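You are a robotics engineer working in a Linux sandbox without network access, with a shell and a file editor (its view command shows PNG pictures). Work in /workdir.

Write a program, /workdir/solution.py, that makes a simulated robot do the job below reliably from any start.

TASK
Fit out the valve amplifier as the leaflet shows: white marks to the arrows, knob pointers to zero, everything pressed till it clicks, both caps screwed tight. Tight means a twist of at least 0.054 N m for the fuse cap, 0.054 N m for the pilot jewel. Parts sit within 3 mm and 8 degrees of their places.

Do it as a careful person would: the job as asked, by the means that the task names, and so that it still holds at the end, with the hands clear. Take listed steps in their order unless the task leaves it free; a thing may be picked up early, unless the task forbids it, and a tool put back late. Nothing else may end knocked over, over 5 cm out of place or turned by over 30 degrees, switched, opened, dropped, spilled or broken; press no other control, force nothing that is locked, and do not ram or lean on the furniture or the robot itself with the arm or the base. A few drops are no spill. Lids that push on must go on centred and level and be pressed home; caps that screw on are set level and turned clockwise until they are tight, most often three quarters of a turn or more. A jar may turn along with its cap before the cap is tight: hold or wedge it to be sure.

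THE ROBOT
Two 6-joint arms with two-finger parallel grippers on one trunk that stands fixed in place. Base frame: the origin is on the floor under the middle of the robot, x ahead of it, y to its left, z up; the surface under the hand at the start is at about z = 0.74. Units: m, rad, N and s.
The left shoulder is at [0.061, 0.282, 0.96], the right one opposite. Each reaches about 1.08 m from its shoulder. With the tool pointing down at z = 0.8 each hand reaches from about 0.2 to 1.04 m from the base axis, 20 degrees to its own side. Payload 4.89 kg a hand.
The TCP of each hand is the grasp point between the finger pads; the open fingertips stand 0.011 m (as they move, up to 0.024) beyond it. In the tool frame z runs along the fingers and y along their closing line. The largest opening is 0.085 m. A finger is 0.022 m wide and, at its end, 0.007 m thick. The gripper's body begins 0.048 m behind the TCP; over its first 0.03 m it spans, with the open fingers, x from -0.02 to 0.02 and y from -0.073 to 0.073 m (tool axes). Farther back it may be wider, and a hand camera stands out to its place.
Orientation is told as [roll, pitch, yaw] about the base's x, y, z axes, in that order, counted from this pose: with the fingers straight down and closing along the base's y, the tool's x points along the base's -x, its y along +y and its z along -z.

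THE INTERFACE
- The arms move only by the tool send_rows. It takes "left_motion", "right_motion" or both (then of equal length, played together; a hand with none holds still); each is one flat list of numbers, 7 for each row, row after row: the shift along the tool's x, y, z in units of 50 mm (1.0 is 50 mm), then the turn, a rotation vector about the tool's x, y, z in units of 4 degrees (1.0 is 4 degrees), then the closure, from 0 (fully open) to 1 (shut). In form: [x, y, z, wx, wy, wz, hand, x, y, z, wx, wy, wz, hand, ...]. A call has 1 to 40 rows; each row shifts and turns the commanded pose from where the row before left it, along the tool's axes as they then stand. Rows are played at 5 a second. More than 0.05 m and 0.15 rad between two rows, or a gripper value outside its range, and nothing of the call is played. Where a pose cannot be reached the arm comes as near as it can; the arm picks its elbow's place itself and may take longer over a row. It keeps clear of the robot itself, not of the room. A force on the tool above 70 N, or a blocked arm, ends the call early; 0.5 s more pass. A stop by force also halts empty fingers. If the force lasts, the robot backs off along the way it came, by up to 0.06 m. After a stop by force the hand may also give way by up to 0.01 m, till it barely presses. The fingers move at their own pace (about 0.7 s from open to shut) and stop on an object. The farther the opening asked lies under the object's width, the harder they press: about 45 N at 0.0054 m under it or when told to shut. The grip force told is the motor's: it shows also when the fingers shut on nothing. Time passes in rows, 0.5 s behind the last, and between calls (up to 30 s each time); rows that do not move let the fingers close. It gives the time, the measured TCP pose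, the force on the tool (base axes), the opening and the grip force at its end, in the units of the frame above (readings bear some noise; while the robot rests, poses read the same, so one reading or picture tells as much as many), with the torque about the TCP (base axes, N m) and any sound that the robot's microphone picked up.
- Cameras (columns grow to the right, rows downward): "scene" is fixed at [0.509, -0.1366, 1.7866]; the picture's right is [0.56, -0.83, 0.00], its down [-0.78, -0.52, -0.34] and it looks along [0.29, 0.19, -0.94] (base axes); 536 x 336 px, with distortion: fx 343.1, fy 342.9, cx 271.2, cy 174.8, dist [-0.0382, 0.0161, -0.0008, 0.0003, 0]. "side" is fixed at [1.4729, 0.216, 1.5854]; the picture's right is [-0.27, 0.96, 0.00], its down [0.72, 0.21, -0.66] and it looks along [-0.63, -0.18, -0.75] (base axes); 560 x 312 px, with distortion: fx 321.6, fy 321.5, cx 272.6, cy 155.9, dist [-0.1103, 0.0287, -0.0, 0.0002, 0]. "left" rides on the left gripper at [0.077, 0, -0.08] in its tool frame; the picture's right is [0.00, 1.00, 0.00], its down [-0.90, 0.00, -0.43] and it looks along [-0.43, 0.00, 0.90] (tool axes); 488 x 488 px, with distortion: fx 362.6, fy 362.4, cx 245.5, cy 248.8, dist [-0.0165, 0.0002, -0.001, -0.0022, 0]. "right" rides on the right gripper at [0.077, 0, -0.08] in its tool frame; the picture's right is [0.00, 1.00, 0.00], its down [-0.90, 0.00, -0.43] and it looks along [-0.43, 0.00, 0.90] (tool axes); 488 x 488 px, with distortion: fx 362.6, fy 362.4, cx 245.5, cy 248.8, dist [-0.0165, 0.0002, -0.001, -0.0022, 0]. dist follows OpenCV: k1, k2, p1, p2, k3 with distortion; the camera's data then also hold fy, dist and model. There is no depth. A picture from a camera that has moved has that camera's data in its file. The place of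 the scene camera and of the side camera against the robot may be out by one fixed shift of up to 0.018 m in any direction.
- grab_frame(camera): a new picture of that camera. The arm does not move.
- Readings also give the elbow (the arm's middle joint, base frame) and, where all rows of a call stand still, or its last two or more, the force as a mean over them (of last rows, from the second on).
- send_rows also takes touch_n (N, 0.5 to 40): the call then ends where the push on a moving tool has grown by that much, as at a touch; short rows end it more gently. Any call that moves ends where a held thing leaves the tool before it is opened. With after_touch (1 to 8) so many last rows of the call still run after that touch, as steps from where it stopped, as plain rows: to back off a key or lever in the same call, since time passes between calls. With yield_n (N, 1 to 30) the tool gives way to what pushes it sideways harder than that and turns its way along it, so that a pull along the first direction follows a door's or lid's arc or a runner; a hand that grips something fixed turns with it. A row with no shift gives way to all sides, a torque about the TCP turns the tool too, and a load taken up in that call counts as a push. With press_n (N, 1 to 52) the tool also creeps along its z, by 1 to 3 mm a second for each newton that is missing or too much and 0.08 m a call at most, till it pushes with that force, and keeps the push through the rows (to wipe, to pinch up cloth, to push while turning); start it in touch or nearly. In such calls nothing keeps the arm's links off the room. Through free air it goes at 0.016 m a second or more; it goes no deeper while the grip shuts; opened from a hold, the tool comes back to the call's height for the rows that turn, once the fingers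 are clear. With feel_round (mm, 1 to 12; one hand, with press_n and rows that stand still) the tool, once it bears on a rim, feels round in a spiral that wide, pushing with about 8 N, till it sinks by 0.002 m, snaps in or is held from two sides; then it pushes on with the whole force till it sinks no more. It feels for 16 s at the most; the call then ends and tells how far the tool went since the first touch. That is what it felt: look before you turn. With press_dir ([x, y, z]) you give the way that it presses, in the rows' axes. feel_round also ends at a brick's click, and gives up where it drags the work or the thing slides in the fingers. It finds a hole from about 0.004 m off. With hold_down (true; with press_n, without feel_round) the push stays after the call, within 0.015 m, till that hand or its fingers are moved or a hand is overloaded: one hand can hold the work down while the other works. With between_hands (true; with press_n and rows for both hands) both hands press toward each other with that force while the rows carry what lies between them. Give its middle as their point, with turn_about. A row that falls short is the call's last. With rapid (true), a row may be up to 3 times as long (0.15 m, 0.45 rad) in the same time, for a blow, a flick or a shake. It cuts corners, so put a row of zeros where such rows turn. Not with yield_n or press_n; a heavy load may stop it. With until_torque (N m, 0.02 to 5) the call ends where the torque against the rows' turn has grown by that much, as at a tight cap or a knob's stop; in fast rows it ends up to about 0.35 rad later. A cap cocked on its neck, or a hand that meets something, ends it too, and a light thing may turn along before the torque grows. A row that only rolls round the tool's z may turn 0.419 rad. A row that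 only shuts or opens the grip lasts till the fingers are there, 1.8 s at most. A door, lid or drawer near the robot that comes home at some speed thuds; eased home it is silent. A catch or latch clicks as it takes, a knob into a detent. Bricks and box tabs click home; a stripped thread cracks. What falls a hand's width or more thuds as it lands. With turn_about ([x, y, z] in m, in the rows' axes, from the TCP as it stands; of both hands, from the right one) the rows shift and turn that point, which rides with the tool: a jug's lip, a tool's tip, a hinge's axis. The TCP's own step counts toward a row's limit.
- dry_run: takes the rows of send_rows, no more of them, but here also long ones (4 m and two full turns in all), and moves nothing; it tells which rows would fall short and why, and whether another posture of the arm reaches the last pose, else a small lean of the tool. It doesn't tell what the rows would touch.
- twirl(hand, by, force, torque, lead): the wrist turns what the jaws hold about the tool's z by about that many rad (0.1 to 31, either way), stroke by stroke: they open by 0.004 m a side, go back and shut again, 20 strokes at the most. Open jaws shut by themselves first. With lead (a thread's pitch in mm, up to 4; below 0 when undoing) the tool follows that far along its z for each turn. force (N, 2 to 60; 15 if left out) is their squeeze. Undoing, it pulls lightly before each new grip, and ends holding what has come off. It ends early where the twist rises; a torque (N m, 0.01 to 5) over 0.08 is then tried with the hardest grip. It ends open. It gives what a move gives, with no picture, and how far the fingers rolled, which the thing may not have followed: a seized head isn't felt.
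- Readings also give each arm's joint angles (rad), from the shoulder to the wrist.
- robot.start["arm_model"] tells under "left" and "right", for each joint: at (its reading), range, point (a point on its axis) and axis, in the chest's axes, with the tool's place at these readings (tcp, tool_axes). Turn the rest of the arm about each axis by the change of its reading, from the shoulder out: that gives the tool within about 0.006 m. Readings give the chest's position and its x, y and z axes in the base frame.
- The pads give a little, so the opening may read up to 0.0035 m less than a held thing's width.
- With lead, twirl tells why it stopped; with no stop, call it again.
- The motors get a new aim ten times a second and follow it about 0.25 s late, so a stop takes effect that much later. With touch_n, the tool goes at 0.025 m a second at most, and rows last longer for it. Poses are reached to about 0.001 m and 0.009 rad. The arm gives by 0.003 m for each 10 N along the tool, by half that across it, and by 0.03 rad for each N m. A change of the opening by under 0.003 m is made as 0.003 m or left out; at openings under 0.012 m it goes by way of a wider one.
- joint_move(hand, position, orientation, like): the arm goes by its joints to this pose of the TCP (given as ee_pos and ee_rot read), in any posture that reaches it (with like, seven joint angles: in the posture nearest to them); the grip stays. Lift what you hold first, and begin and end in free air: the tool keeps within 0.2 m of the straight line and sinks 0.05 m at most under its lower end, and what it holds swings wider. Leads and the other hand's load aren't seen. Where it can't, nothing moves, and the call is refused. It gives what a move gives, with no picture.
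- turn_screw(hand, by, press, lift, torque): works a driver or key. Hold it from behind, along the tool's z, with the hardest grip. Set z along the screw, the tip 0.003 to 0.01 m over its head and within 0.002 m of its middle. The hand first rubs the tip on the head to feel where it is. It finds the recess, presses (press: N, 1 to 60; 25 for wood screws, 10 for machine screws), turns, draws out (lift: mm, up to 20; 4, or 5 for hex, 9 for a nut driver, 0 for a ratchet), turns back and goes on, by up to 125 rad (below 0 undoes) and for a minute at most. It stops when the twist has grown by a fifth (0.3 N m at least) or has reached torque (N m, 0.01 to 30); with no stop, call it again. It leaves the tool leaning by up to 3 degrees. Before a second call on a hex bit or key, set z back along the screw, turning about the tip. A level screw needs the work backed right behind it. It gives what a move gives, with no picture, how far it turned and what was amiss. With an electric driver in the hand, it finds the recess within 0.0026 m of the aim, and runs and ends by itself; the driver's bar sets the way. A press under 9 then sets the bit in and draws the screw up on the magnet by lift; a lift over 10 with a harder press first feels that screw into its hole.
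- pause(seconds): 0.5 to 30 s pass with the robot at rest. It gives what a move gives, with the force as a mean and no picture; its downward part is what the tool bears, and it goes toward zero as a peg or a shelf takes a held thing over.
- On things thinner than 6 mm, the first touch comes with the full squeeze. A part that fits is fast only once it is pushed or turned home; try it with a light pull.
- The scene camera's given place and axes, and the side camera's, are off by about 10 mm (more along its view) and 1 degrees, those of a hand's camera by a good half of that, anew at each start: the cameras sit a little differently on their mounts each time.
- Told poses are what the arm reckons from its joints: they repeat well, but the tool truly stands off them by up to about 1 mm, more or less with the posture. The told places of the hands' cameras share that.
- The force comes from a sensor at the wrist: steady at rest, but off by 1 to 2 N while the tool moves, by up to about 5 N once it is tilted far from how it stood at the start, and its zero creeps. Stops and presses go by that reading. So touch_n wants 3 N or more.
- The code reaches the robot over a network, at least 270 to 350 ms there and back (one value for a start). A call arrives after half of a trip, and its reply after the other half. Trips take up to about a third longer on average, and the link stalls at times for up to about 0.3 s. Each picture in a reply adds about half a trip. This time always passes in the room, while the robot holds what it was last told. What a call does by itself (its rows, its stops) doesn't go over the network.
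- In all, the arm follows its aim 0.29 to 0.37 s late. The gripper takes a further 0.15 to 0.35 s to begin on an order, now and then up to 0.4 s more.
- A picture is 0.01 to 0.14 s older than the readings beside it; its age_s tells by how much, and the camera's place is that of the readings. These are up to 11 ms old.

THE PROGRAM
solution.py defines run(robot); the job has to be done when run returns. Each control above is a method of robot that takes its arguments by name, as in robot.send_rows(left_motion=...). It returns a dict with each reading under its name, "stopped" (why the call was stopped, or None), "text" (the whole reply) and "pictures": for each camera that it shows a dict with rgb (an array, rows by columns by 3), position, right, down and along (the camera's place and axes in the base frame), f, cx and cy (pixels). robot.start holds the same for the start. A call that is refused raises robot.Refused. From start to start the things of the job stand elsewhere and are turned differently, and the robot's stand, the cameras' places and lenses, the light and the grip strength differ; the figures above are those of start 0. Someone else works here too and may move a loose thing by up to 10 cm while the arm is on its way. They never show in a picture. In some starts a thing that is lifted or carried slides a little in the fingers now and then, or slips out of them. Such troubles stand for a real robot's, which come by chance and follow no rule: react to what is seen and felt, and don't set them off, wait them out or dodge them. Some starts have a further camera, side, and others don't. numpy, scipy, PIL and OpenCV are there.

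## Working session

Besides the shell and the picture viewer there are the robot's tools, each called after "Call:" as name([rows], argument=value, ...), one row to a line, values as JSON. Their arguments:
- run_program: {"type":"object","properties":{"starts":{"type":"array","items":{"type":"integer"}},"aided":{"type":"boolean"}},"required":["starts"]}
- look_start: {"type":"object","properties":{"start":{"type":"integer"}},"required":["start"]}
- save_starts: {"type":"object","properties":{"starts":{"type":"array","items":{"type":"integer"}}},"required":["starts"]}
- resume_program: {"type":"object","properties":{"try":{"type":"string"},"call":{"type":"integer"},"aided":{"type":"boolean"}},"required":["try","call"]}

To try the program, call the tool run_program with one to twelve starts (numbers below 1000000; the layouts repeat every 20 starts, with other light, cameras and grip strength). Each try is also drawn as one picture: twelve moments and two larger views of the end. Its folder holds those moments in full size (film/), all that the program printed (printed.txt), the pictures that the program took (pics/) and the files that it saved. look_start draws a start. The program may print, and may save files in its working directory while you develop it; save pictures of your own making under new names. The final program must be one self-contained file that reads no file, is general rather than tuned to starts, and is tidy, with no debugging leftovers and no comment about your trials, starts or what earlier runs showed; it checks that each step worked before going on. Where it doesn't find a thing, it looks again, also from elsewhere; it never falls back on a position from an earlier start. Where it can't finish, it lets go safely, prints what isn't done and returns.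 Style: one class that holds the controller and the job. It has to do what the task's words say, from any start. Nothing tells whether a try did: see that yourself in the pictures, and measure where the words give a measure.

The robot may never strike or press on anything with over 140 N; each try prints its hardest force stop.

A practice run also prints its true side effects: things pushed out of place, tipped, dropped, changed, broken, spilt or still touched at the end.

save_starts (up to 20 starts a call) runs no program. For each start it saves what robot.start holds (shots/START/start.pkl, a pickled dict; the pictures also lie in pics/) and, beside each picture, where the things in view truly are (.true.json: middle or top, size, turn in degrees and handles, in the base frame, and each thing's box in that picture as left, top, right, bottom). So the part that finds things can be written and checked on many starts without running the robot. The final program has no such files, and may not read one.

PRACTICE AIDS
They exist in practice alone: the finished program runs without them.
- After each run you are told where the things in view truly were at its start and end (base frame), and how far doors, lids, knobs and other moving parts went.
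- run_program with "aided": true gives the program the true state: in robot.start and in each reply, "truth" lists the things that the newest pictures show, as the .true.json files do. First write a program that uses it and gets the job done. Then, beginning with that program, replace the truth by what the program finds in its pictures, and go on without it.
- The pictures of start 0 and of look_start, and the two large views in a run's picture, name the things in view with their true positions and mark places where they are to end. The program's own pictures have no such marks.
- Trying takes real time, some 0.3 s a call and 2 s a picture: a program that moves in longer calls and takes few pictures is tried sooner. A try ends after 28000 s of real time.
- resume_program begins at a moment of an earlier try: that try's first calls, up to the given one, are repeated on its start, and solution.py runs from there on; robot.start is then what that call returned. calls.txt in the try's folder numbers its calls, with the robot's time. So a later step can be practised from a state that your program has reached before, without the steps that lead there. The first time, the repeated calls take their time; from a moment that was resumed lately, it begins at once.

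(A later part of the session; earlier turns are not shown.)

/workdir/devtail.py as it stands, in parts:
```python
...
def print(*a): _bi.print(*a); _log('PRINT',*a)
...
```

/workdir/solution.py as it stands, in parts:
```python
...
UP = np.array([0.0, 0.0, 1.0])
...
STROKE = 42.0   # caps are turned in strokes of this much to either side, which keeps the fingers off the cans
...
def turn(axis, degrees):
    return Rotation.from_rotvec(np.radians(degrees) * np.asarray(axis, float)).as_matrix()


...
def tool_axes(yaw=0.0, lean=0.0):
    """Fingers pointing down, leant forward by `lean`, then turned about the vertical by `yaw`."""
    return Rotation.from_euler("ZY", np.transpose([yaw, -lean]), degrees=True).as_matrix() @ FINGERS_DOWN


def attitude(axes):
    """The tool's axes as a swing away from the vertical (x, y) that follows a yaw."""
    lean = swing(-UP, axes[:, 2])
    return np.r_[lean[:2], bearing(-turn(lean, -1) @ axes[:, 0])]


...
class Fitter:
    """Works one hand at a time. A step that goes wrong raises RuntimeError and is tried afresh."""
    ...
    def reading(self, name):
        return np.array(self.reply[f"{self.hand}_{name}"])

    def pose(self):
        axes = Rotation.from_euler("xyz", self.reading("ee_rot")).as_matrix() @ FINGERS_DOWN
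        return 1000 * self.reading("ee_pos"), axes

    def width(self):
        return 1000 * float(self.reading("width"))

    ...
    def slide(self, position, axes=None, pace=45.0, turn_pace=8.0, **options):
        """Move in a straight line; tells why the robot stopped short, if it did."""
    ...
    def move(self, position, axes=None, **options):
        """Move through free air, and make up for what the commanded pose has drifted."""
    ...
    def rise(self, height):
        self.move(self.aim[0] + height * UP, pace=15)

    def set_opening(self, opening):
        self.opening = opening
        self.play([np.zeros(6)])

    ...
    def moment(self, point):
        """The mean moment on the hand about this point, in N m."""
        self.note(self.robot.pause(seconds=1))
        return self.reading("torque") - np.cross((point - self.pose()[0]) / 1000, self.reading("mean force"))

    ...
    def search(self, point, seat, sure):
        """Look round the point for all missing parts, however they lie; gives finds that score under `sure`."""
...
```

```bash
cd /workdir && cp final_v6.py solution.py && python - <<'E'
import glob,re
rows=[]
for f in sorted(glob.glob('runs/*/log.txt')):
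    L=open(f).read().split('\n'); kind=None
    for i,l in enumerate(L):
        if l.startswith('FIT '): kind=l[4:12]
        if l.startswith('TIGHTEN'):
            seq=[]
            for m in L[i+1:]:
                if not m.startswith('  '): break
                if 'twirl' in m: break
                if 'pause' in m:
                    F=[float(x) for x in re.search(r'F=\[(.*?)\]',m).group(1).split()]
                    seq.append('%s(%.0f)'%(re.search(r'Tz=(\S+)',m).group(1),(F[0]**2+F[1]**2)**.5))
            if seq: rows.append((kind,f.split('/')[1],' '.join(seq)))
import collections
for k in ('jewel (-','fuse cap'):
    R=[r for r in rows if r[0]==k]; print(k,len(R))
    for r in R[-22:]: print('  ',r[1],r[2])
E
grep -l crack runs/*/log.txt runs/*/printed.txt 2>/dev/null
```

```text
jewel (- 48
   021_start202 0.02(0) 0.06(4) 0.18(4)
   021_start203 0.02(1) 0.11(1) 0.2(0)
   021_start204 0.03(1) 0.05(1) 0.15(1)
   021_start205 0.01(1) 0.1(1) 0.28(1)
   021_start206 0.02(1) 0.1(0) 0.29(1)
   021_start207 0.03(1) 0.09(3) 0.04(4) 0.04(2) 0.01(3) 0.06(2) 0.29(1)
   023_start10 0.0(2) 0.05(1) 0.19(1)
   023_start11 0.01(1) 0.04(2) 0.26(0)
   023_start12 0.01(1) 0.12(0)
   023_start20 0.01(0) 0.14(3)
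   023_start4 0.01(0) 0.06(4) 0.03(3) 0.38(1)
   023_start8 0.04(0) 0.05(5) 0.06(5) 0.13(4) 0.03(3) 0.23(0)
   024_start10 -0.01(2) 0.04(2) 0.24(2)
   024_start11 -0.02(1) 0.02(2) 0.23(1)
   024_start12 0.02(1) 0.06(1) 0.07(0) 0.06(1) -0.1(1) 0.13(1)
   024_start20 0.02(0) 0.09(3) 0.19(3)
   024_start5 0.01(1) 0.1(0) 0.19(1)
   024_start8 0.04(0) 0.11(0) 0.36(0)
   027_start312 0.0(1) 0.09(4) 0.22(3)
   027_start405 0.0(1) 0.05(4) 0.08(4) 0.36(5)
   027_start406 0.0(1) 0.06(0) 0.22(1)
   049_start822 -0.01(1) 0.09(1) 0.28(1)
fuse cap 46
   021_start202 0.02(1) 0.13(1)
   021_start203 -0.01(0) 0.18(4)
   021_start204 0.02(1) 0.11(5) 0.16(3)
   021_start205 -0.02(1) 0.09(1)
   021_start206 0.01(1) 0.11(1) 0.17(1)
   021_start207 0.03(0) 0.16(0)
   023_start10 0.0(2) 0.08(2) 0.16(3)
   023_start11 0.0(1) 0.09(1) 0.08(1) 0.22(1)
   023_start12 0.02(0) 0.2(1)
   023_start20 0.01(0) 0.12(1)
   023_start4 0.01(1) 0.1(3) 0.17(4)
   023_start8 0.04(0) 0.22(1)
   024_start10 0.0(2) 0.19(2)
   024_start11 0.01(1) 0.1(1) 0.2(1)
   024_start12 0.01(1) 0.11(1) 0.1(1) 0.26(1)
   024_start20 0.0(0) -0.08(4) -0.08(5) 0.08(5) 0.28(4)
   024_start5 -0.02(0) 0.19(1)
   024_start8 0.04(0) 0.35(1)
   027_start312 -0.01(1) 0.22(6)
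   027_start405 0.01(1) 0.12(1)
   027_start406 -0.02(1) 0.22(0)
   049_start822 0.0(1) 0.09(1) 0.18(1)
```

```bash
cd /workdir && cat final_v6.py > solution.py && cat >> solution.py <<'E'


def run(robot):
    F = Fitter.__new__(Fitter)
    vars(F).update(robot=robot, reply=robot.start, hand="left", held=None, clicked=False)
    F.aim, F.opening = F.pose(), F.width()
    def yaw():
        r = robot.grab_frame(camera="left")
        return [t["yaw"] for t in r.get("truth", []) if "jewel" in t["name"]]
    position, opening = F.aim[0], F.opening
    F.set_opening(0); F.slide(F.aim[0], turn(UP, -45) @ F.aim[1], turn_pace=4); F.set_opening(opening)
    F.move(position - 0.2 * UP, tool_axes(STROKE)); print(yaw())
    free = F.moment(position)[2]
    F.set_opening(0)
    for k in range(26):
        F.slide(F.aim[0], turn(UP, -6 if k < 5 else -2) @ F.aim[1], turn_pace=1)
        m = F.moment(position)[2] - free
        print("twist %.3f" % m, "hand %.1f" % attitude(F.pose()[1])[2], "w %.1f" % F.width(), F.reading("mean force").round(1), yaw(), [l for l in F.reply["text"].splitlines() if "heard" in l])
        if m > 0.3: break
    F.set_opening(opening); F.rise(35); print(yaw())
E
```

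```text
(no output)
```

Call:
resume_program(try="050_start905", call=470, aided=true)

```text
start 905: the program ran to its end; ended at 1032 s after 70 calls; force stops 0; side effects: none; picture: runs/052_start905/film.png
truly, at the start (base frame, m): mains fuse middle [0.758, 0.335, 0.765], turned -90.0 degrees; rectifier valve middle [0.925, 0.405, 0.802], turned -75.0 degrees; power valve middle [0.925, 0.265, 0.802], turned -75.0 degrees; power valve middle [0.925, 0.335, 0.802], turned -89.0 degrees; can capacitor middle [0.84, 0.265, 0.787], turned -101.0 degrees; can capacitor middle [0.84, 0.405, 0.787], turned -112.0 degrees; input transformer middle [0.84, 0.335, 0.78], turned -96.0 degrees; preamp valve middle [0.925, -0.225, 0.791], turned -95.0 degrees; preamp valve middle [0.925, -0.295, 0.791], turned -113.0 degrees; preamp valve middle [0.925, -0.365, 0.791], turned -113.0 degrees; valve shield middle [0.84, -0.225, 0.791], turned -90.0 degrees; valve shield middle [0.84, -0.295, 0.791], turned -90.0 degrees; valve shield middle [0.84, -0.365, 0.791], turned -90.0 degrees; pilot bulb middle [0.758, 0.265, 0.763], turned -90.0 degrees; fuse cap middle [0.69, 0.37, 0.762], turned -90.0 degrees; pilot jewel middle [0.69, 0.3, 0.764], turned -90.0 degrees
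truly, at the end (base frame, m): mains fuse middle [0.769, 0.17, 0.813], turned -90.0 degrees; rectifier valve middle [0.917, 0.075, 0.849], turned -90.0 degrees; power valve middle [0.916, -0.05, 0.849], turned -90.0 degrees; power valve middle [0.917, 0.012, 0.849], turned -88.0 degrees; can capacitor middle [0.837, 0.11, 0.833], turned -90.0 degrees; can capacitor middle [0.837, 0.17, 0.833], turned -89.0 degrees; input transformer middle [0.837, -0.13, 0.827], turned -90.0 degrees; preamp valve middle [0.837, -0.07, 0.837], turned -90.0 degrees; valve shield middle [0.837, 0.05, 0.84], turned -90.0 degrees; valve shield middle [0.837, -0.01, 0.84], turned -90.0 degrees; valve shield middle [0.837, -0.07, 0.84], turned -90.0 degrees; pilot jewel middle [0.769, 0.12, 0.817], turned -105.0 degrees; red pointer knob middle [0.76, -0.365, 0.759], turned -65.0 degrees; cream pointer knob middle [0.76, -0.225, 0.759], turned -82.0 degrees; cream pointer knob middle [0.69, -0.26, 0.759], turned -103.0 degrees; black pointer knob middle [0.76, -0.295, 0.759], turned -93.0 degrees
[-46.0]
twist 0.002 hand 35.8 w 21.6 [ 3.6 -1.6 -1. ] [-53.0] []
twist 0.001 hand 29.6 w 21.6 [ 3.7 -1.8 -0.8] [-60.0] []
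twist 0.000 hand 23.9 w 21.6 [ 0.7  0.3 -1. ] [-66.0] []
twist 0.000 hand 17.6 w 21.6 [ 0.7  0.5 -0.5] [-72.0] []
twist -0.010 hand 11.7 w 21.6 [ 0.8  0.1 -1.1] [-78.0] []
twist 0.000 hand 9.8 w 21.6 [ 0.8 -0.3 -1.1] [-80.0] []
twist 0.020 hand 7.8 w 21.6 [ 0.8 -0.1 -0.7] [-82.0] []
twist 0.020 hand 5.9 w 21.6 [ 0.8 -0.1 -1.1] [-84.0] []
twist 0.030 hand 3.8 w 21.6 [ 0.9 -0.1 -0.6] [-86.0] []
twist 0.040 hand 1.8 w 21.6 [ 1.   0.1 -0.9] [-88.0] []
twist 0.040 hand -0.3 w 21.6 [ 0.7 -0.1 -1. ] [-90.0] []
twist 0.050 hand -2.3 w 21.6 [ 0.8 -0.  -0.9] [-92.0] []
twist 0.050 hand -4.2 w 21.6 [ 0.7 -0.1 -0.7] [-94.0] []
twist 0.030 hand -6.1 w 21.6 [ 1.  -0.3 -0.9] [-96.0] []
twist 0.060 hand -8.1 w 21.6 [ 1.2 -0.1 -0.6] [-98.0] []
twist 0.090 hand -10.4 w 21.6 [ 0.9 -0.6 -0.8] [-100.0] []
twist 0.070 hand -12.1 w 21.6 [ 0.8 -0.3 -0.8] [-102.0] []
twist 0.060 hand -14.3 w 21.6 [ 1.2  0.1 -0.7] [-104.0] []
twist 0.179 hand -15.9 w 21.6 [ 2.7  1.5 -0.8] [-105.0] []
twist 0.360 hand -17.8 w 21.6 [ 0.7 -0.1 -0.9] [-105.0] []
[-105.0]
```

```bash
cd /workdir && cp final_v6.py solution.py && cmp solution.py runs/050_start900/solution.py && echo identical
```

```text
identical
```

Call:
run_program(starts=[908,909,910,911,912,913,914,915])

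```text
start 908: the program ran to its end; ended at 1914 s after 850 calls; force stops 0; side effects: none; picture: runs/053_start908/film.png
truly, at the start (base frame, m): mains fuse middle [0.758, 0.335, 0.765], turned -90.0 degrees; rectifier valve middle [0.925, 0.405, 0.802], turned -75.0 degrees; power valve middle [0.925, 0.265, 0.802], turned -75.0 degrees; power valve middle [0.925, 0.335, 0.802], turned -89.0 degrees; can capacitor middle [0.84, 0.265, 0.787], turned -101.0 degrees; can capacitor middle [0.84, 0.405, 0.787], turned -112.0 degrees; input transformer middle [0.84, 0.335, 0.78], turned -96.0 degrees; preamp valve middle [0.925, -0.225, 0.791], turned -95.0 degrees; preamp valve middle [0.925, -0.295, 0.791], turned -113.0 degrees; preamp valve middle [0.925, -0.365, 0.791], turned -113.0 degrees; valve shield middle [0.84, -0.225, 0.791], turned -90.0 degrees; valve shield middle [0.84, -0.295, 0.791], turned -90.0 degrees; valve shield middle [0.84, -0.365, 0.791], turned -90.0 degrees; pilot bulb middle [0.758, 0.265, 0.763], turned -90.0 degrees; fuse cap middle [0.69, 0.37, 0.762], turned -90.0 degrees; pilot jewel middle [0.69, 0.3, 0.764], turned -90.0 degrees
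truly, at the end (base frame, m): rectifier valve middle [0.917, 0.075, 0.849], turned -90.0 degrees; power valve middle [0.917, -0.05, 0.848], turned -90.0 degrees; power valve middle [0.917, 0.012, 0.848], turned -90.0 degrees; can capacitor middle [0.837, 0.11, 0.833], turned -92.0 degrees; can capacitor middle [0.836, 0.17, 0.834], turned -92.0 degrees; input transformer middle [0.837, -0.13, 0.827], turned -93.0 degrees; preamp valve middle [0.837, 0.05, 0.837], turned -89.0 degrees; preamp valve middle [0.837, -0.01, 0.837], turned -89.0 degrees; preamp valve middle [0.838, -0.07, 0.837], turned -87.0 degrees; valve shield middle [0.837, 0.05, 0.84], turned -90.0 degrees; valve shield middle [0.837, -0.01, 0.84], turned -90.0 degrees; valve shield middle [0.837, -0.07, 0.84], turned -90.0 degrees; fuse cap middle [0.769, 0.17, 0.821], turned -104.0 degrees; pilot jewel middle [0.769, 0.12, 0.817], turned -89.0 degrees; red pointer knob middle [0.769, 0.06, 0.81], turned -90.0 degrees; cream pointer knob middle [0.769, 0.0, 0.81], turned -91.0 degrees
Setback: the input transformer slipped out of the fingers.
Setback: the fingers met something on their way to the input transformer.
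Setback: the jewel is no longer where it was.
The amplifier is fitted out.

start 909: the program ran to its end; ended at 1276 s after 591 calls; force stops 0; side effects: none; picture: runs/053_start909/film.png
truly, at the start (base frame, m): mains fuse middle [0.758, 0.335, 0.765], turned -90.0 degrees; rectifier valve middle [0.925, 0.405, 0.802], turned -75.0 degrees; power valve middle [0.925, 0.265, 0.802], turned -75.0 degrees; power valve middle [0.925, 0.335, 0.802], turned -89.0 degrees; can capacitor middle [0.84, 0.265, 0.787], turned -101.0 degrees; can capacitor middle [0.84, 0.405, 0.787], turned -112.0 degrees; input transformer middle [0.84, 0.335, 0.78], turned -96.0 degrees; preamp valve middle [0.925, -0.225, 0.791], turned -95.0 degrees; preamp valve middle [0.925, -0.295, 0.791], turned -113.0 degrees; preamp valve middle [0.925, -0.365, 0.791], turned -113.0 degrees; valve shield middle [0.84, -0.225, 0.791], turned -90.0 degrees; valve shield middle [0.84, -0.295, 0.791], turned -90.0 degrees; valve shield middle [0.84, -0.365, 0.791], turned -90.0 degrees; pilot bulb middle [0.758, 0.265, 0.763], turned -90.0 degrees; fuse cap middle [0.69, 0.37, 0.762], turned -90.0 degrees; pilot jewel middle [0.69, 0.3, 0.764], turned -90.0 degrees
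truly, at the end (base frame, m): rectifier valve middle [0.917, 0.075, 0.848], turned -89.0 degrees; power valve middle [0.917, -0.05, 0.849], turned -90.0 degrees; power valve middle [0.917, 0.012, 0.849], turned -90.0 degrees; can capacitor middle [0.837, 0.11, 0.833], turned -91.0 degrees; can capacitor middle [0.837, 0.17, 0.833], turned -90.0 degrees; input transformer middle [0.837, -0.13, 0.827], turned -89.0 degrees; preamp valve middle [0.837, 0.05, 0.837], turned -88.0 degrees; preamp valve middle [0.837, -0.01, 0.837], turned -89.0 degrees; preamp valve middle [0.836, -0.07, 0.837], turned -88.0 degrees; valve shield middle [0.837, 0.05, 0.84], turned -90.0 degrees; valve shield middle [0.837, -0.01, 0.84], turned -90.0 degrees; valve shield middle [0.837, -0.07, 0.84], turned -90.0 degrees; fuse cap middle [0.769, 0.17, 0.821], turned -90.0 degrees; pilot jewel middle [0.769, 0.12, 0.817], turned -90.0 degrees; red pointer knob middle [0.769, 0.06, 0.81], turned -90.0 degrees; cream pointer knob middle [0.769, 0.0, 0.81], turned -90.0 degrees
The amplifier is fitted out.

start 910: the program ran to its end; ended at 1320 s after 612 calls; force stops 0; side effects: none; picture: runs/053_start910/film.png
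truly, at the start (base frame, m): mains fuse middle [0.758, 0.335, 0.765], turned -90.0 degrees; rectifier valve middle [0.925, 0.405, 0.802], turned -75.0 degrees; power valve middle [0.925, 0.265, 0.802], turned -75.0 degrees; power valve middle [0.925, 0.335, 0.802], turned -89.0 degrees; can capacitor middle [0.84, 0.265, 0.787], turned -101.0 degrees; can capacitor middle [0.84, 0.405, 0.787], turned -112.0 degrees; input transformer middle [0.84, 0.335, 0.78], turned -96.0 degrees; preamp valve middle [0.925, -0.225, 0.791], turned -95.0 degrees; preamp valve middle [0.925, -0.295, 0.791], turned -113.0 degrees; preamp valve middle [0.925, -0.365, 0.791], turned -113.0 degrees; valve shield middle [0.84, -0.225, 0.791], turned -90.0 degrees; valve shield middle [0.84, -0.295, 0.791], turned -90.0 degrees; valve shield middle [0.84, -0.365, 0.791], turned -90.0 degrees; pilot bulb middle [0.758, 0.265, 0.763], turned -90.0 degrees; fuse cap middle [0.69, 0.37, 0.762], turned -90.0 degrees; pilot jewel middle [0.69, 0.3, 0.764], turned -90.0 degrees
truly, at the end (base frame, m): rectifier valve middle [0.917, 0.075, 0.848], turned -90.0 degrees; power valve middle [0.917, -0.05, 0.848], turned -90.0 degrees; power valve middle [0.917, 0.012, 0.849], turned -90.0 degrees; can capacitor middle [0.837, 0.11, 0.833], turned -92.0 degrees; can capacitor middle [0.837, 0.17, 0.834], turned -87.0 degrees; input transformer middle [0.837, -0.13, 0.827], turned -88.0 degrees; preamp valve middle [0.837, 0.05, 0.837], turned -88.0 degrees; preamp valve middle [0.836, -0.01, 0.837], turned -89.0 degrees; preamp valve middle [0.837, -0.07, 0.837], turned -90.0 degrees; valve shield middle [0.837, 0.05, 0.84], turned -90.0 degrees; valve shield middle [0.837, -0.01, 0.84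], turned -90.0 degrees; valve shield middle [0.837, -0.07, 0.84], turned -90.0 degrees; fuse cap middle [0.769, 0.17, 0.821], turned -90.0 degrees; pilot jewel middle [0.769, 0.12, 0.817], turned -90.0 degrees; red pointer knob middle [0.769, 0.06, 0.81], turned -90.0 degrees; cream pointer knob middle [0.769, 0.0, 0.81], turned -91.0 degrees
The amplifier is fitted out.

start 911: the program ran to its end; ended at 1259 s after 606 calls; force stops 0; side effects: none; picture: runs/053_start911/film.png
truly, at the start (base frame, m): mains fuse middle [0.758, 0.335, 0.765], turned -90.0 degrees; rectifier valve middle [0.925, 0.405, 0.802], turned -75.0 degrees; power valve middle [0.925, 0.265, 0.802], turned -75.0 degrees; power valve middle [0.925, 0.335, 0.802], turned -89.0 degrees; can capacitor middle [0.84, 0.265, 0.787], turned -101.0 degrees; can capacitor middle [0.84, 0.405, 0.787], turned -112.0 degrees; input transformer middle [0.84, 0.335, 0.78], turned -96.0 degrees; preamp valve middle [0.925, -0.225, 0.791], turned -95.0 degrees; preamp valve middle [0.925, -0.295, 0.791], turned -113.0 degrees; preamp valve middle [0.925, -0.365, 0.791], turned -113.0 degrees; valve shield middle [0.84, -0.225, 0.791], turned -90.0 degrees; valve shield middle [0.84, -0.295, 0.791], turned -90.0 degrees; valve shield middle [0.84, -0.365, 0.791], turned -90.0 degrees; pilot bulb middle [0.758, 0.265, 0.763], turned -90.0 degrees; fuse cap middle [0.69, 0.37, 0.762], turned -90.0 degrees; pilot jewel middle [0.69, 0.3, 0.764], turned -90.0 degrees
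truly, at the end (base frame, m): rectifier valve middle [0.918, 0.075, 0.849], turned -89.0 degrees; power valve middle [0.918, -0.05, 0.848], turned -90.0 degrees; power valve middle [0.917, 0.012, 0.849], turned -90.0 degrees; can capacitor middle [0.838, 0.11, 0.833], turned -90.0 degrees; can capacitor middle [0.837, 0.17, 0.833], turned -88.0 degrees; input transformer middle [0.837, -0.13, 0.827], turned -88.0 degrees; preamp valve middle [0.838, 0.05, 0.837], turned -89.0 degrees; preamp valve middle [0.837, -0.01, 0.837], turned -89.0 degrees; preamp valve middle [0.838, -0.07, 0.837], turned -89.0 degrees; valve shield middle [0.837, 0.05, 0.84], turned -90.0 degrees; valve shield middle [0.837, -0.01, 0.84], turned -90.0 degrees; valve shield middle [0.837, -0.07, 0.84], turned -90.0 degrees; fuse cap middle [0.769, 0.17, 0.821], turned -90.0 degrees; pilot jewel middle [0.769, 0.12, 0.817], turned -90.0 degrees; red pointer knob middle [0.769, 0.06, 0.81], turned -90.0 degrees; cream pointer knob middle [0.769, 0.0, 0.81], turned -91.0 degrees
The amplifier is fitted out.

start 912: the program ran to its end; ended at 1301 s after 613 calls; force stops 0; side effects: none; picture: runs/053_start912/film.png
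truly, at the start (base frame, m): mains fuse middle [0.758, 0.335, 0.765], turned -90.0 degrees; rectifier valve middle [0.925, 0.405, 0.802], turned -75.0 degrees; power valve middle [0.925, 0.265, 0.802], turned -75.0 degrees; power valve middle [0.925, 0.335, 0.802], turned -89.0 degrees; can capacitor middle [0.84, 0.265, 0.787], turned -101.0 degrees; can capacitor middle [0.84, 0.405, 0.787], turned -112.0 degrees; input transformer middle [0.84, 0.335, 0.78], turned -96.0 degrees; preamp valve middle [0.925, -0.225, 0.791], turned -95.0 degrees; preamp valve middle [0.925, -0.295, 0.791], turned -113.0 degrees; preamp valve middle [0.925, -0.365, 0.791], turned -113.0 degrees; valve shield middle [0.84, -0.225, 0.791], turned -90.0 degrees; valve shield middle [0.84, -0.295, 0.791], turned -90.0 degrees; valve shield middle [0.84, -0.365, 0.791], turned -90.0 degrees; pilot bulb middle [0.758, 0.265, 0.763], turned -90.0 degrees; fuse cap middle [0.69, 0.37, 0.762], turned -90.0 degrees; pilot jewel middle [0.69, 0.3, 0.764], turned -90.0 degrees
truly, at the end (base frame, m): rectifier valve middle [0.916, 0.075, 0.848], turned -90.0 degrees; power valve middle [0.917, -0.05, 0.848], turned -90.0 degrees; power valve middle [0.917, 0.012, 0.848], turned -90.0 degrees; can capacitor middle [0.837, 0.11, 0.833], turned -90.0 degrees; can capacitor middle [0.837, 0.17, 0.833], turned -88.0 degrees; input transformer middle [0.837, -0.13, 0.827], turned -89.0 degrees; preamp valve middle [0.838, 0.05, 0.838], turned -89.0 degrees; preamp valve middle [0.836, -0.01, 0.837], turned -89.0 degrees; preamp valve middle [0.837, -0.07, 0.838], turned -91.0 degrees; valve shield middle [0.837, 0.05, 0.84], turned -90.0 degrees; valve shield middle [0.837, -0.01, 0.84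], turned -90.0 degrees; valve shield middle [0.837, -0.07, 0.84], turned -90.0 degrees; fuse cap middle [0.769, 0.17, 0.821], turned -90.0 degrees; pilot jewel middle [0.769, 0.12, 0.817], turned -104.0 degrees; red pointer knob middle [0.769, 0.06, 0.81], turned -90.0 degrees; cream pointer knob middle [0.769, 0.0, 0.81], turned -90.0 degrees
The amplifier is fitted out.

start 913: the program ran to its end; ended at 1308 s after 609 calls; force stops 0; side effects: none; picture: runs/053_start913/film.png
truly, at the start (base frame, m): mains fuse middle [0.758, 0.335, 0.765], turned -90.0 degrees; rectifier valve middle [0.925, 0.405, 0.802], turned -75.0 degrees; power valve middle [0.925, 0.265, 0.802], turned -75.0 degrees; power valve middle [0.925, 0.335, 0.802], turned -89.0 degrees; can capacitor middle [0.84, 0.265, 0.787], turned -101.0 degrees; can capacitor middle [0.84, 0.405, 0.787], turned -112.0 degrees; input transformer middle [0.84, 0.335, 0.78], turned -96.0 degrees; preamp valve middle [0.925, -0.225, 0.791], turned -95.0 degrees; preamp valve middle [0.925, -0.295, 0.791], turned -113.0 degrees; preamp valve middle [0.925, -0.365, 0.791], turned -113.0 degrees; valve shield middle [0.84, -0.225, 0.791], turned -90.0 degrees; valve shield middle [0.84, -0.295, 0.791], turned -90.0 degrees; valve shield middle [0.84, -0.365, 0.791], turned -90.0 degrees; pilot bulb middle [0.758, 0.265, 0.763], turned -90.0 degrees; fuse cap middle [0.69, 0.37, 0.762], turned -90.0 degrees; pilot jewel middle [0.69, 0.3, 0.764], turned -90.0 degrees
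truly, at the end (base frame, m): rectifier valve middle [0.917, 0.075, 0.848], turned -91.0 degrees; power valve middle [0.918, -0.05, 0.849], turned -88.0 degrees; power valve middle [0.917, 0.012, 0.848], turned -89.0 degrees; can capacitor middle [0.837, 0.11, 0.834], turned -90.0 degrees; can capacitor middle [0.837, 0.17, 0.833], turned -89.0 degrees; input transformer middle [0.837, -0.13, 0.827], turned -90.0 degrees; preamp valve middle [0.838, 0.05, 0.837], turned -89.0 degrees; preamp valve middle [0.837, -0.01, 0.837], turned -89.0 degrees; preamp valve middle [0.837, -0.07, 0.837], turned -90.0 degrees; valve shield middle [0.837, 0.05, 0.84], turned -90.0 degrees; valve shield middle [0.837, -0.01, 0.84], turned -90.0 degrees; valve shield middle [0.837, -0.07, 0.84], turned -90.0 degrees; fuse cap middle [0.769, 0.17, 0.821], turned -90.0 degrees; pilot jewel middle [0.769, 0.12, 0.817], turned -90.0 degrees; red pointer knob middle [0.769, 0.06, 0.81], turned -90.0 degrees; cream pointer knob middle [0.769, 0.0, 0.81], turned -90.0 degrees
The amplifier is fitted out.

start 914: the program ran to its end; ended at 1226 s after 610 calls; force stops 0; side effects: none; picture: runs/053_start914/film.png
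truly, at the start (base frame, m): mains fuse middle [0.758, 0.335, 0.765], turned -90.0 degrees; rectifier valve middle [0.925, 0.405, 0.802], turned -75.0 degrees; power valve middle [0.925, 0.265, 0.802], turned -75.0 degrees; power valve middle [0.925, 0.335, 0.802], turned -89.0 degrees; can capacitor middle [0.84, 0.265, 0.787], turned -101.0 degrees; can capacitor middle [0.84, 0.405, 0.787], turned -112.0 degrees; input transformer middle [0.84, 0.335, 0.78], turned -96.0 degrees; preamp valve middle [0.925, -0.225, 0.791], turned -95.0 degrees; preamp valve middle [0.925, -0.295, 0.791], turned -113.0 degrees; preamp valve middle [0.925, -0.365, 0.791], turned -113.0 degrees; valve shield middle [0.84, -0.225, 0.791], turned -90.0 degrees; valve shield middle [0.84, -0.295, 0.791], turned -90.0 degrees; valve shield middle [0.84, -0.365, 0.791], turned -90.0 degrees; pilot bulb middle [0.758, 0.265, 0.763], turned -90.0 degrees; fuse cap middle [0.69, 0.37, 0.762], turned -90.0 degrees; pilot jewel middle [0.69, 0.3, 0.764], turned -90.0 degrees
truly, at the end (base frame, m): rectifier valve middle [0.917, 0.075, 0.848], turned -90.0 degrees; power valve middle [0.917, -0.05, 0.849], turned -90.0 degrees; power valve middle [0.917, 0.012, 0.848], turned -89.0 degrees; can capacitor middle [0.837, 0.11, 0.833], turned -90.0 degrees; can capacitor middle [0.837, 0.17, 0.834], turned -89.0 degrees; input transformer middle [0.837, -0.13, 0.827], turned -88.0 degrees; preamp valve middle [0.838, 0.05, 0.837], turned -89.0 degrees; preamp valve middle [0.837, -0.01, 0.837], turned -90.0 degrees; preamp valve middle [0.837, -0.07, 0.837], turned -90.0 degrees; valve shield middle [0.837, 0.05, 0.84], turned -90.0 degrees; valve shield middle [0.837, -0.01, 0.84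], turned -90.0 degrees; valve shield middle [0.837, -0.07, 0.84], turned -90.0 degrees; fuse cap middle [0.769, 0.17, 0.821], turned -91.0 degrees; pilot jewel middle [0.769, 0.12, 0.817], turned -90.0 degrees; red pointer knob middle [0.769, 0.06, 0.81], turned -91.0 degrees; cream pointer knob middle [0.769, 0.0, 0.81], turned -91.0 degrees
The amplifier is fitted out.

start 915: the program ran to its end; ended at 1409 s after 629 calls; force stops 0; side effects: none; picture: runs/053_start915/film.png
truly, at the start (base frame, m): mains fuse middle [0.758, 0.335, 0.765], turned -90.0 degrees; rectifier valve middle [0.925, 0.405, 0.802], turned -75.0 degrees; power valve middle [0.925, 0.265, 0.802], turned -75.0 degrees; power valve middle [0.925, 0.335, 0.802], turned -89.0 degrees; can capacitor middle [0.84, 0.265, 0.787], turned -101.0 degrees; can capacitor middle [0.84, 0.405, 0.787], turned -112.0 degrees; input transformer middle [0.84, 0.335, 0.78], turned -96.0 degrees; preamp valve middle [0.925, -0.225, 0.791], turned -95.0 degrees; preamp valve middle [0.925, -0.295, 0.791], turned -113.0 degrees; preamp valve middle [0.925, -0.365, 0.791], turned -113.0 degrees; valve shield middle [0.84, -0.225, 0.791], turned -90.0 degrees; valve shield middle [0.84, -0.295, 0.791], turned -90.0 degrees; valve shield middle [0.84, -0.365, 0.791], turned -90.0 degrees; pilot bulb middle [0.758, 0.265, 0.763], turned -90.0 degrees; fuse cap middle [0.69, 0.37, 0.762], turned -90.0 degrees; pilot jewel middle [0.69, 0.3, 0.764], turned -90.0 degrees
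truly, at the end (base frame, m): rectifier valve middle [0.917, 0.075, 0.849], turned -90.0 degrees; power valve middle [0.916, -0.05, 0.849], turned -91.0 degrees; power valve middle [0.917, 0.012, 0.848], turned -90.0 degrees; can capacitor middle [0.837, 0.11, 0.833], turned -91.0 degrees; can capacitor middle [0.838, 0.17, 0.834], turned -90.0 degrees; input transformer middle [0.837, -0.13, 0.827], turned -93.0 degrees; preamp valve middle [0.837, 0.05, 0.837], turned -90.0 degrees; preamp valve middle [0.838, -0.01, 0.838], turned -91.0 degrees; preamp valve middle [0.837, -0.07, 0.837], turned -90.0 degrees; valve shield middle [0.837, 0.05, 0.84], turned -90.0 degrees; valve shield middle [0.837, -0.01, 0.84], turned -90.0 degrees; valve shield middle [0.837, -0.07, 0.84], turned -90.0 degrees; fuse cap middle [0.769, 0.17, 0.821], turned -104.0 degrees; pilot jewel middle [0.769, 0.12, 0.817], turned -90.0 degrees; red pointer knob middle [0.769, 0.06, 0.81], turned -90.0 degrees; cream pointer knob middle [0.769, 0.0, 0.81], turned -91.0 degrees
The amplifier is fitted out.
```

```bash
cd /workdir && OMP_NUM_THREADS=1 python fin.py 053 908 909 910 911 912 913 914 915; for s in 908 909 910 911 912 913 914 915; do echo -n "$s: "; awk '{print $4}' runs/053_start$s/calls.txt | grep -E "twirl|pause" | uniq -c | awk '{printf "%s×%s ",$1,$2} END{print ""}'; done
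```

```text
908 cream knob 149 (n=140) cream knob 150 (n=147) black knob 149 (n=201)
909 cream knob 150 (n=143) cream knob 149 (n=141) black knob 150 (n=190)
910 cream knob 150 (n=129) cream knob 151 (n=128) black knob 150 (n=182)
911 cream knob 149 (n=124) cream knob 150 (n=116) black knob 148 (n=156)
912 cream knob 150 (n=124) cream knob 149 (n=124) black knob 149 (n=148)
913 cream knob 150 (n=142) cream knob 150 (n=141) black knob 149 (n=175)
914 cream knob 149 (n=117) cream knob 150 (n=115) black knob 149 (n=169)
915 cream knob 150 (n=117) cream knob 150 (n=113) black knob 150 (n=146)
908: 2×pause 9×twirl 3×pause 10×twirl 5×pause 
909: 9×twirl 3×pause 9×twirl 3×pause 
910: 9×twirl 3×pause 9×twirl 3×pause 
911: 2×pause 9×twirl 3×pause 9×twirl 3×pause 
912: 2×pause 10×twirl 7×pause 9×twirl 4×pause 
913: 2×pause 9×twirl 3×pause 9×twirl 3×pause 
914: 9×twirl 3×pause 9×twirl 3×pause 
915: 9×twirl 3×pause 10×twirl 5×pause 
```

View /workdir/v/a.png

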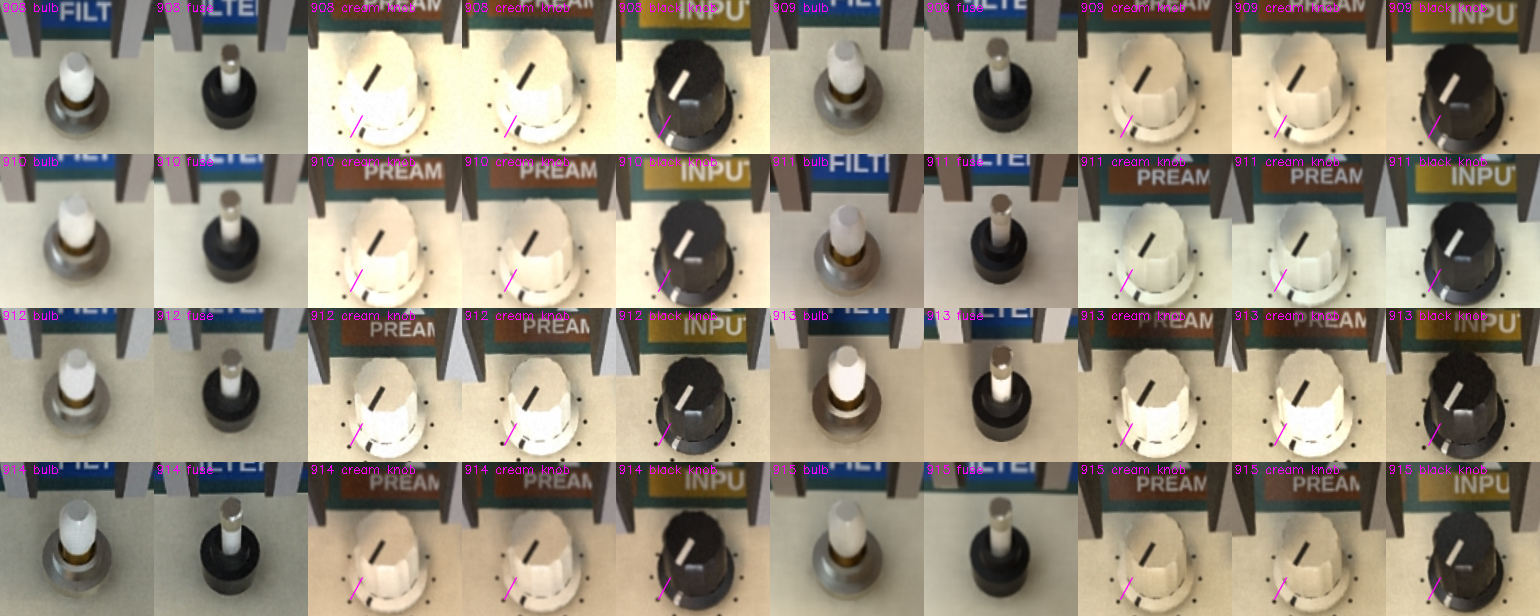

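View /workdir/runs/053_start908/film.png

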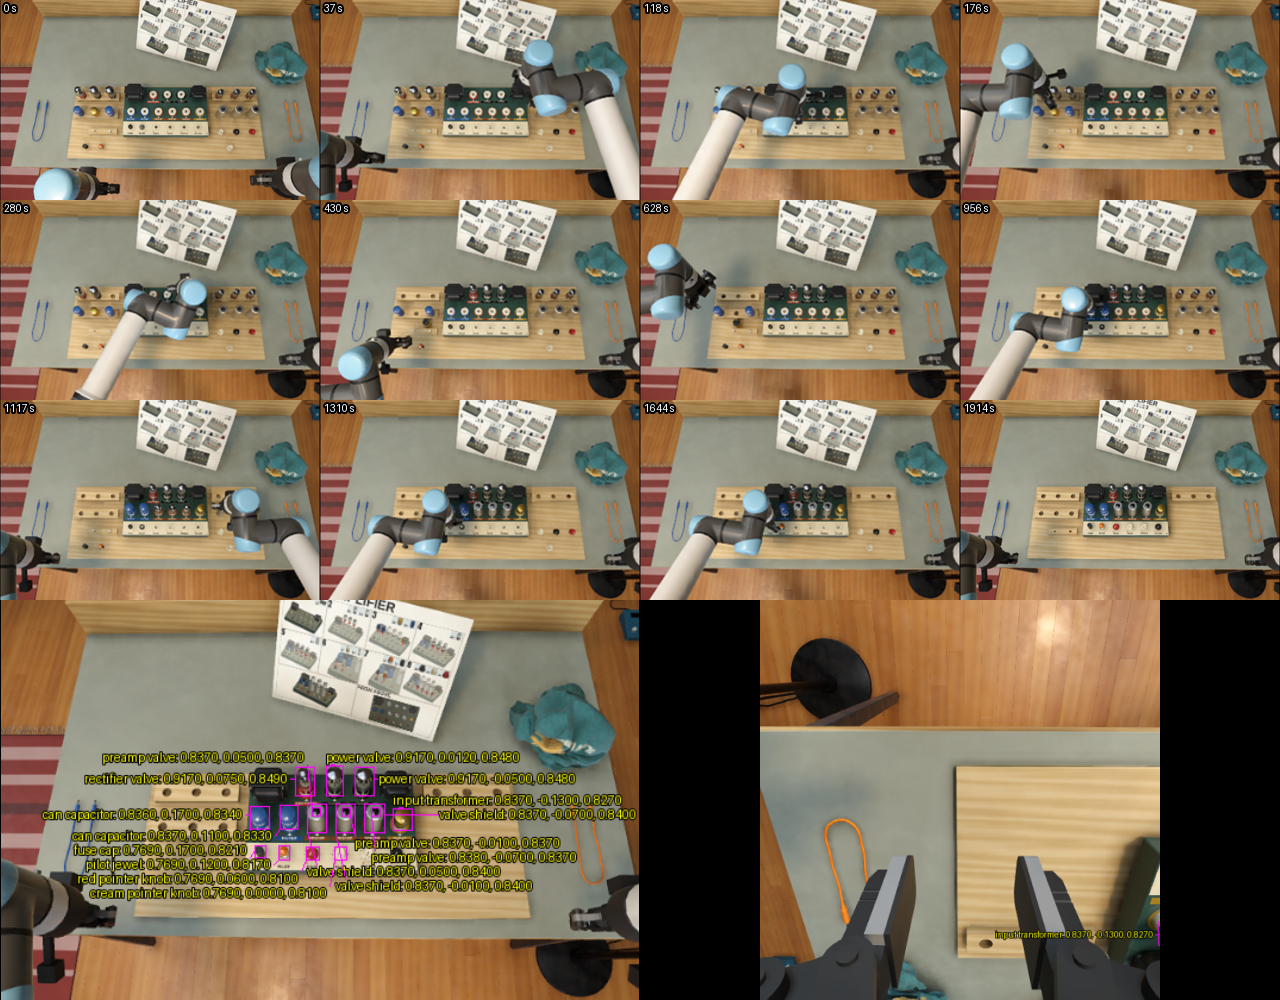

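```bash
cd /workdir && cmp solution.py runs/053_start915/solution.py && cmp solution.py runs/050_start900/solution.py && echo "solution.py is the tested file"; grep -nE "open\(|pickle|truth|_log|TODO" solution.py; grep -c "^class " solution.py; grep -h Setback runs/05[03]_*/printed.txt | sort | uniq -c; grep -L "fitted out" runs/05[03]_*/printed.txt
```

```text
solution.py is the tested file
1
      2 Setback: the cream knob is no longer where it was.
      1 Setback: the fingers met something on their way to the input transformer.
      1 Setback: the fingers met something on their way to the shield.
      1 Setback: the input transformer slipped out of the fingers.
      1 Setback: the jewel is no longer where it was.
      1 Setback: the power valve slipped out of the fingers.
      1 Setback: the shield slipped out of the fingers.
```

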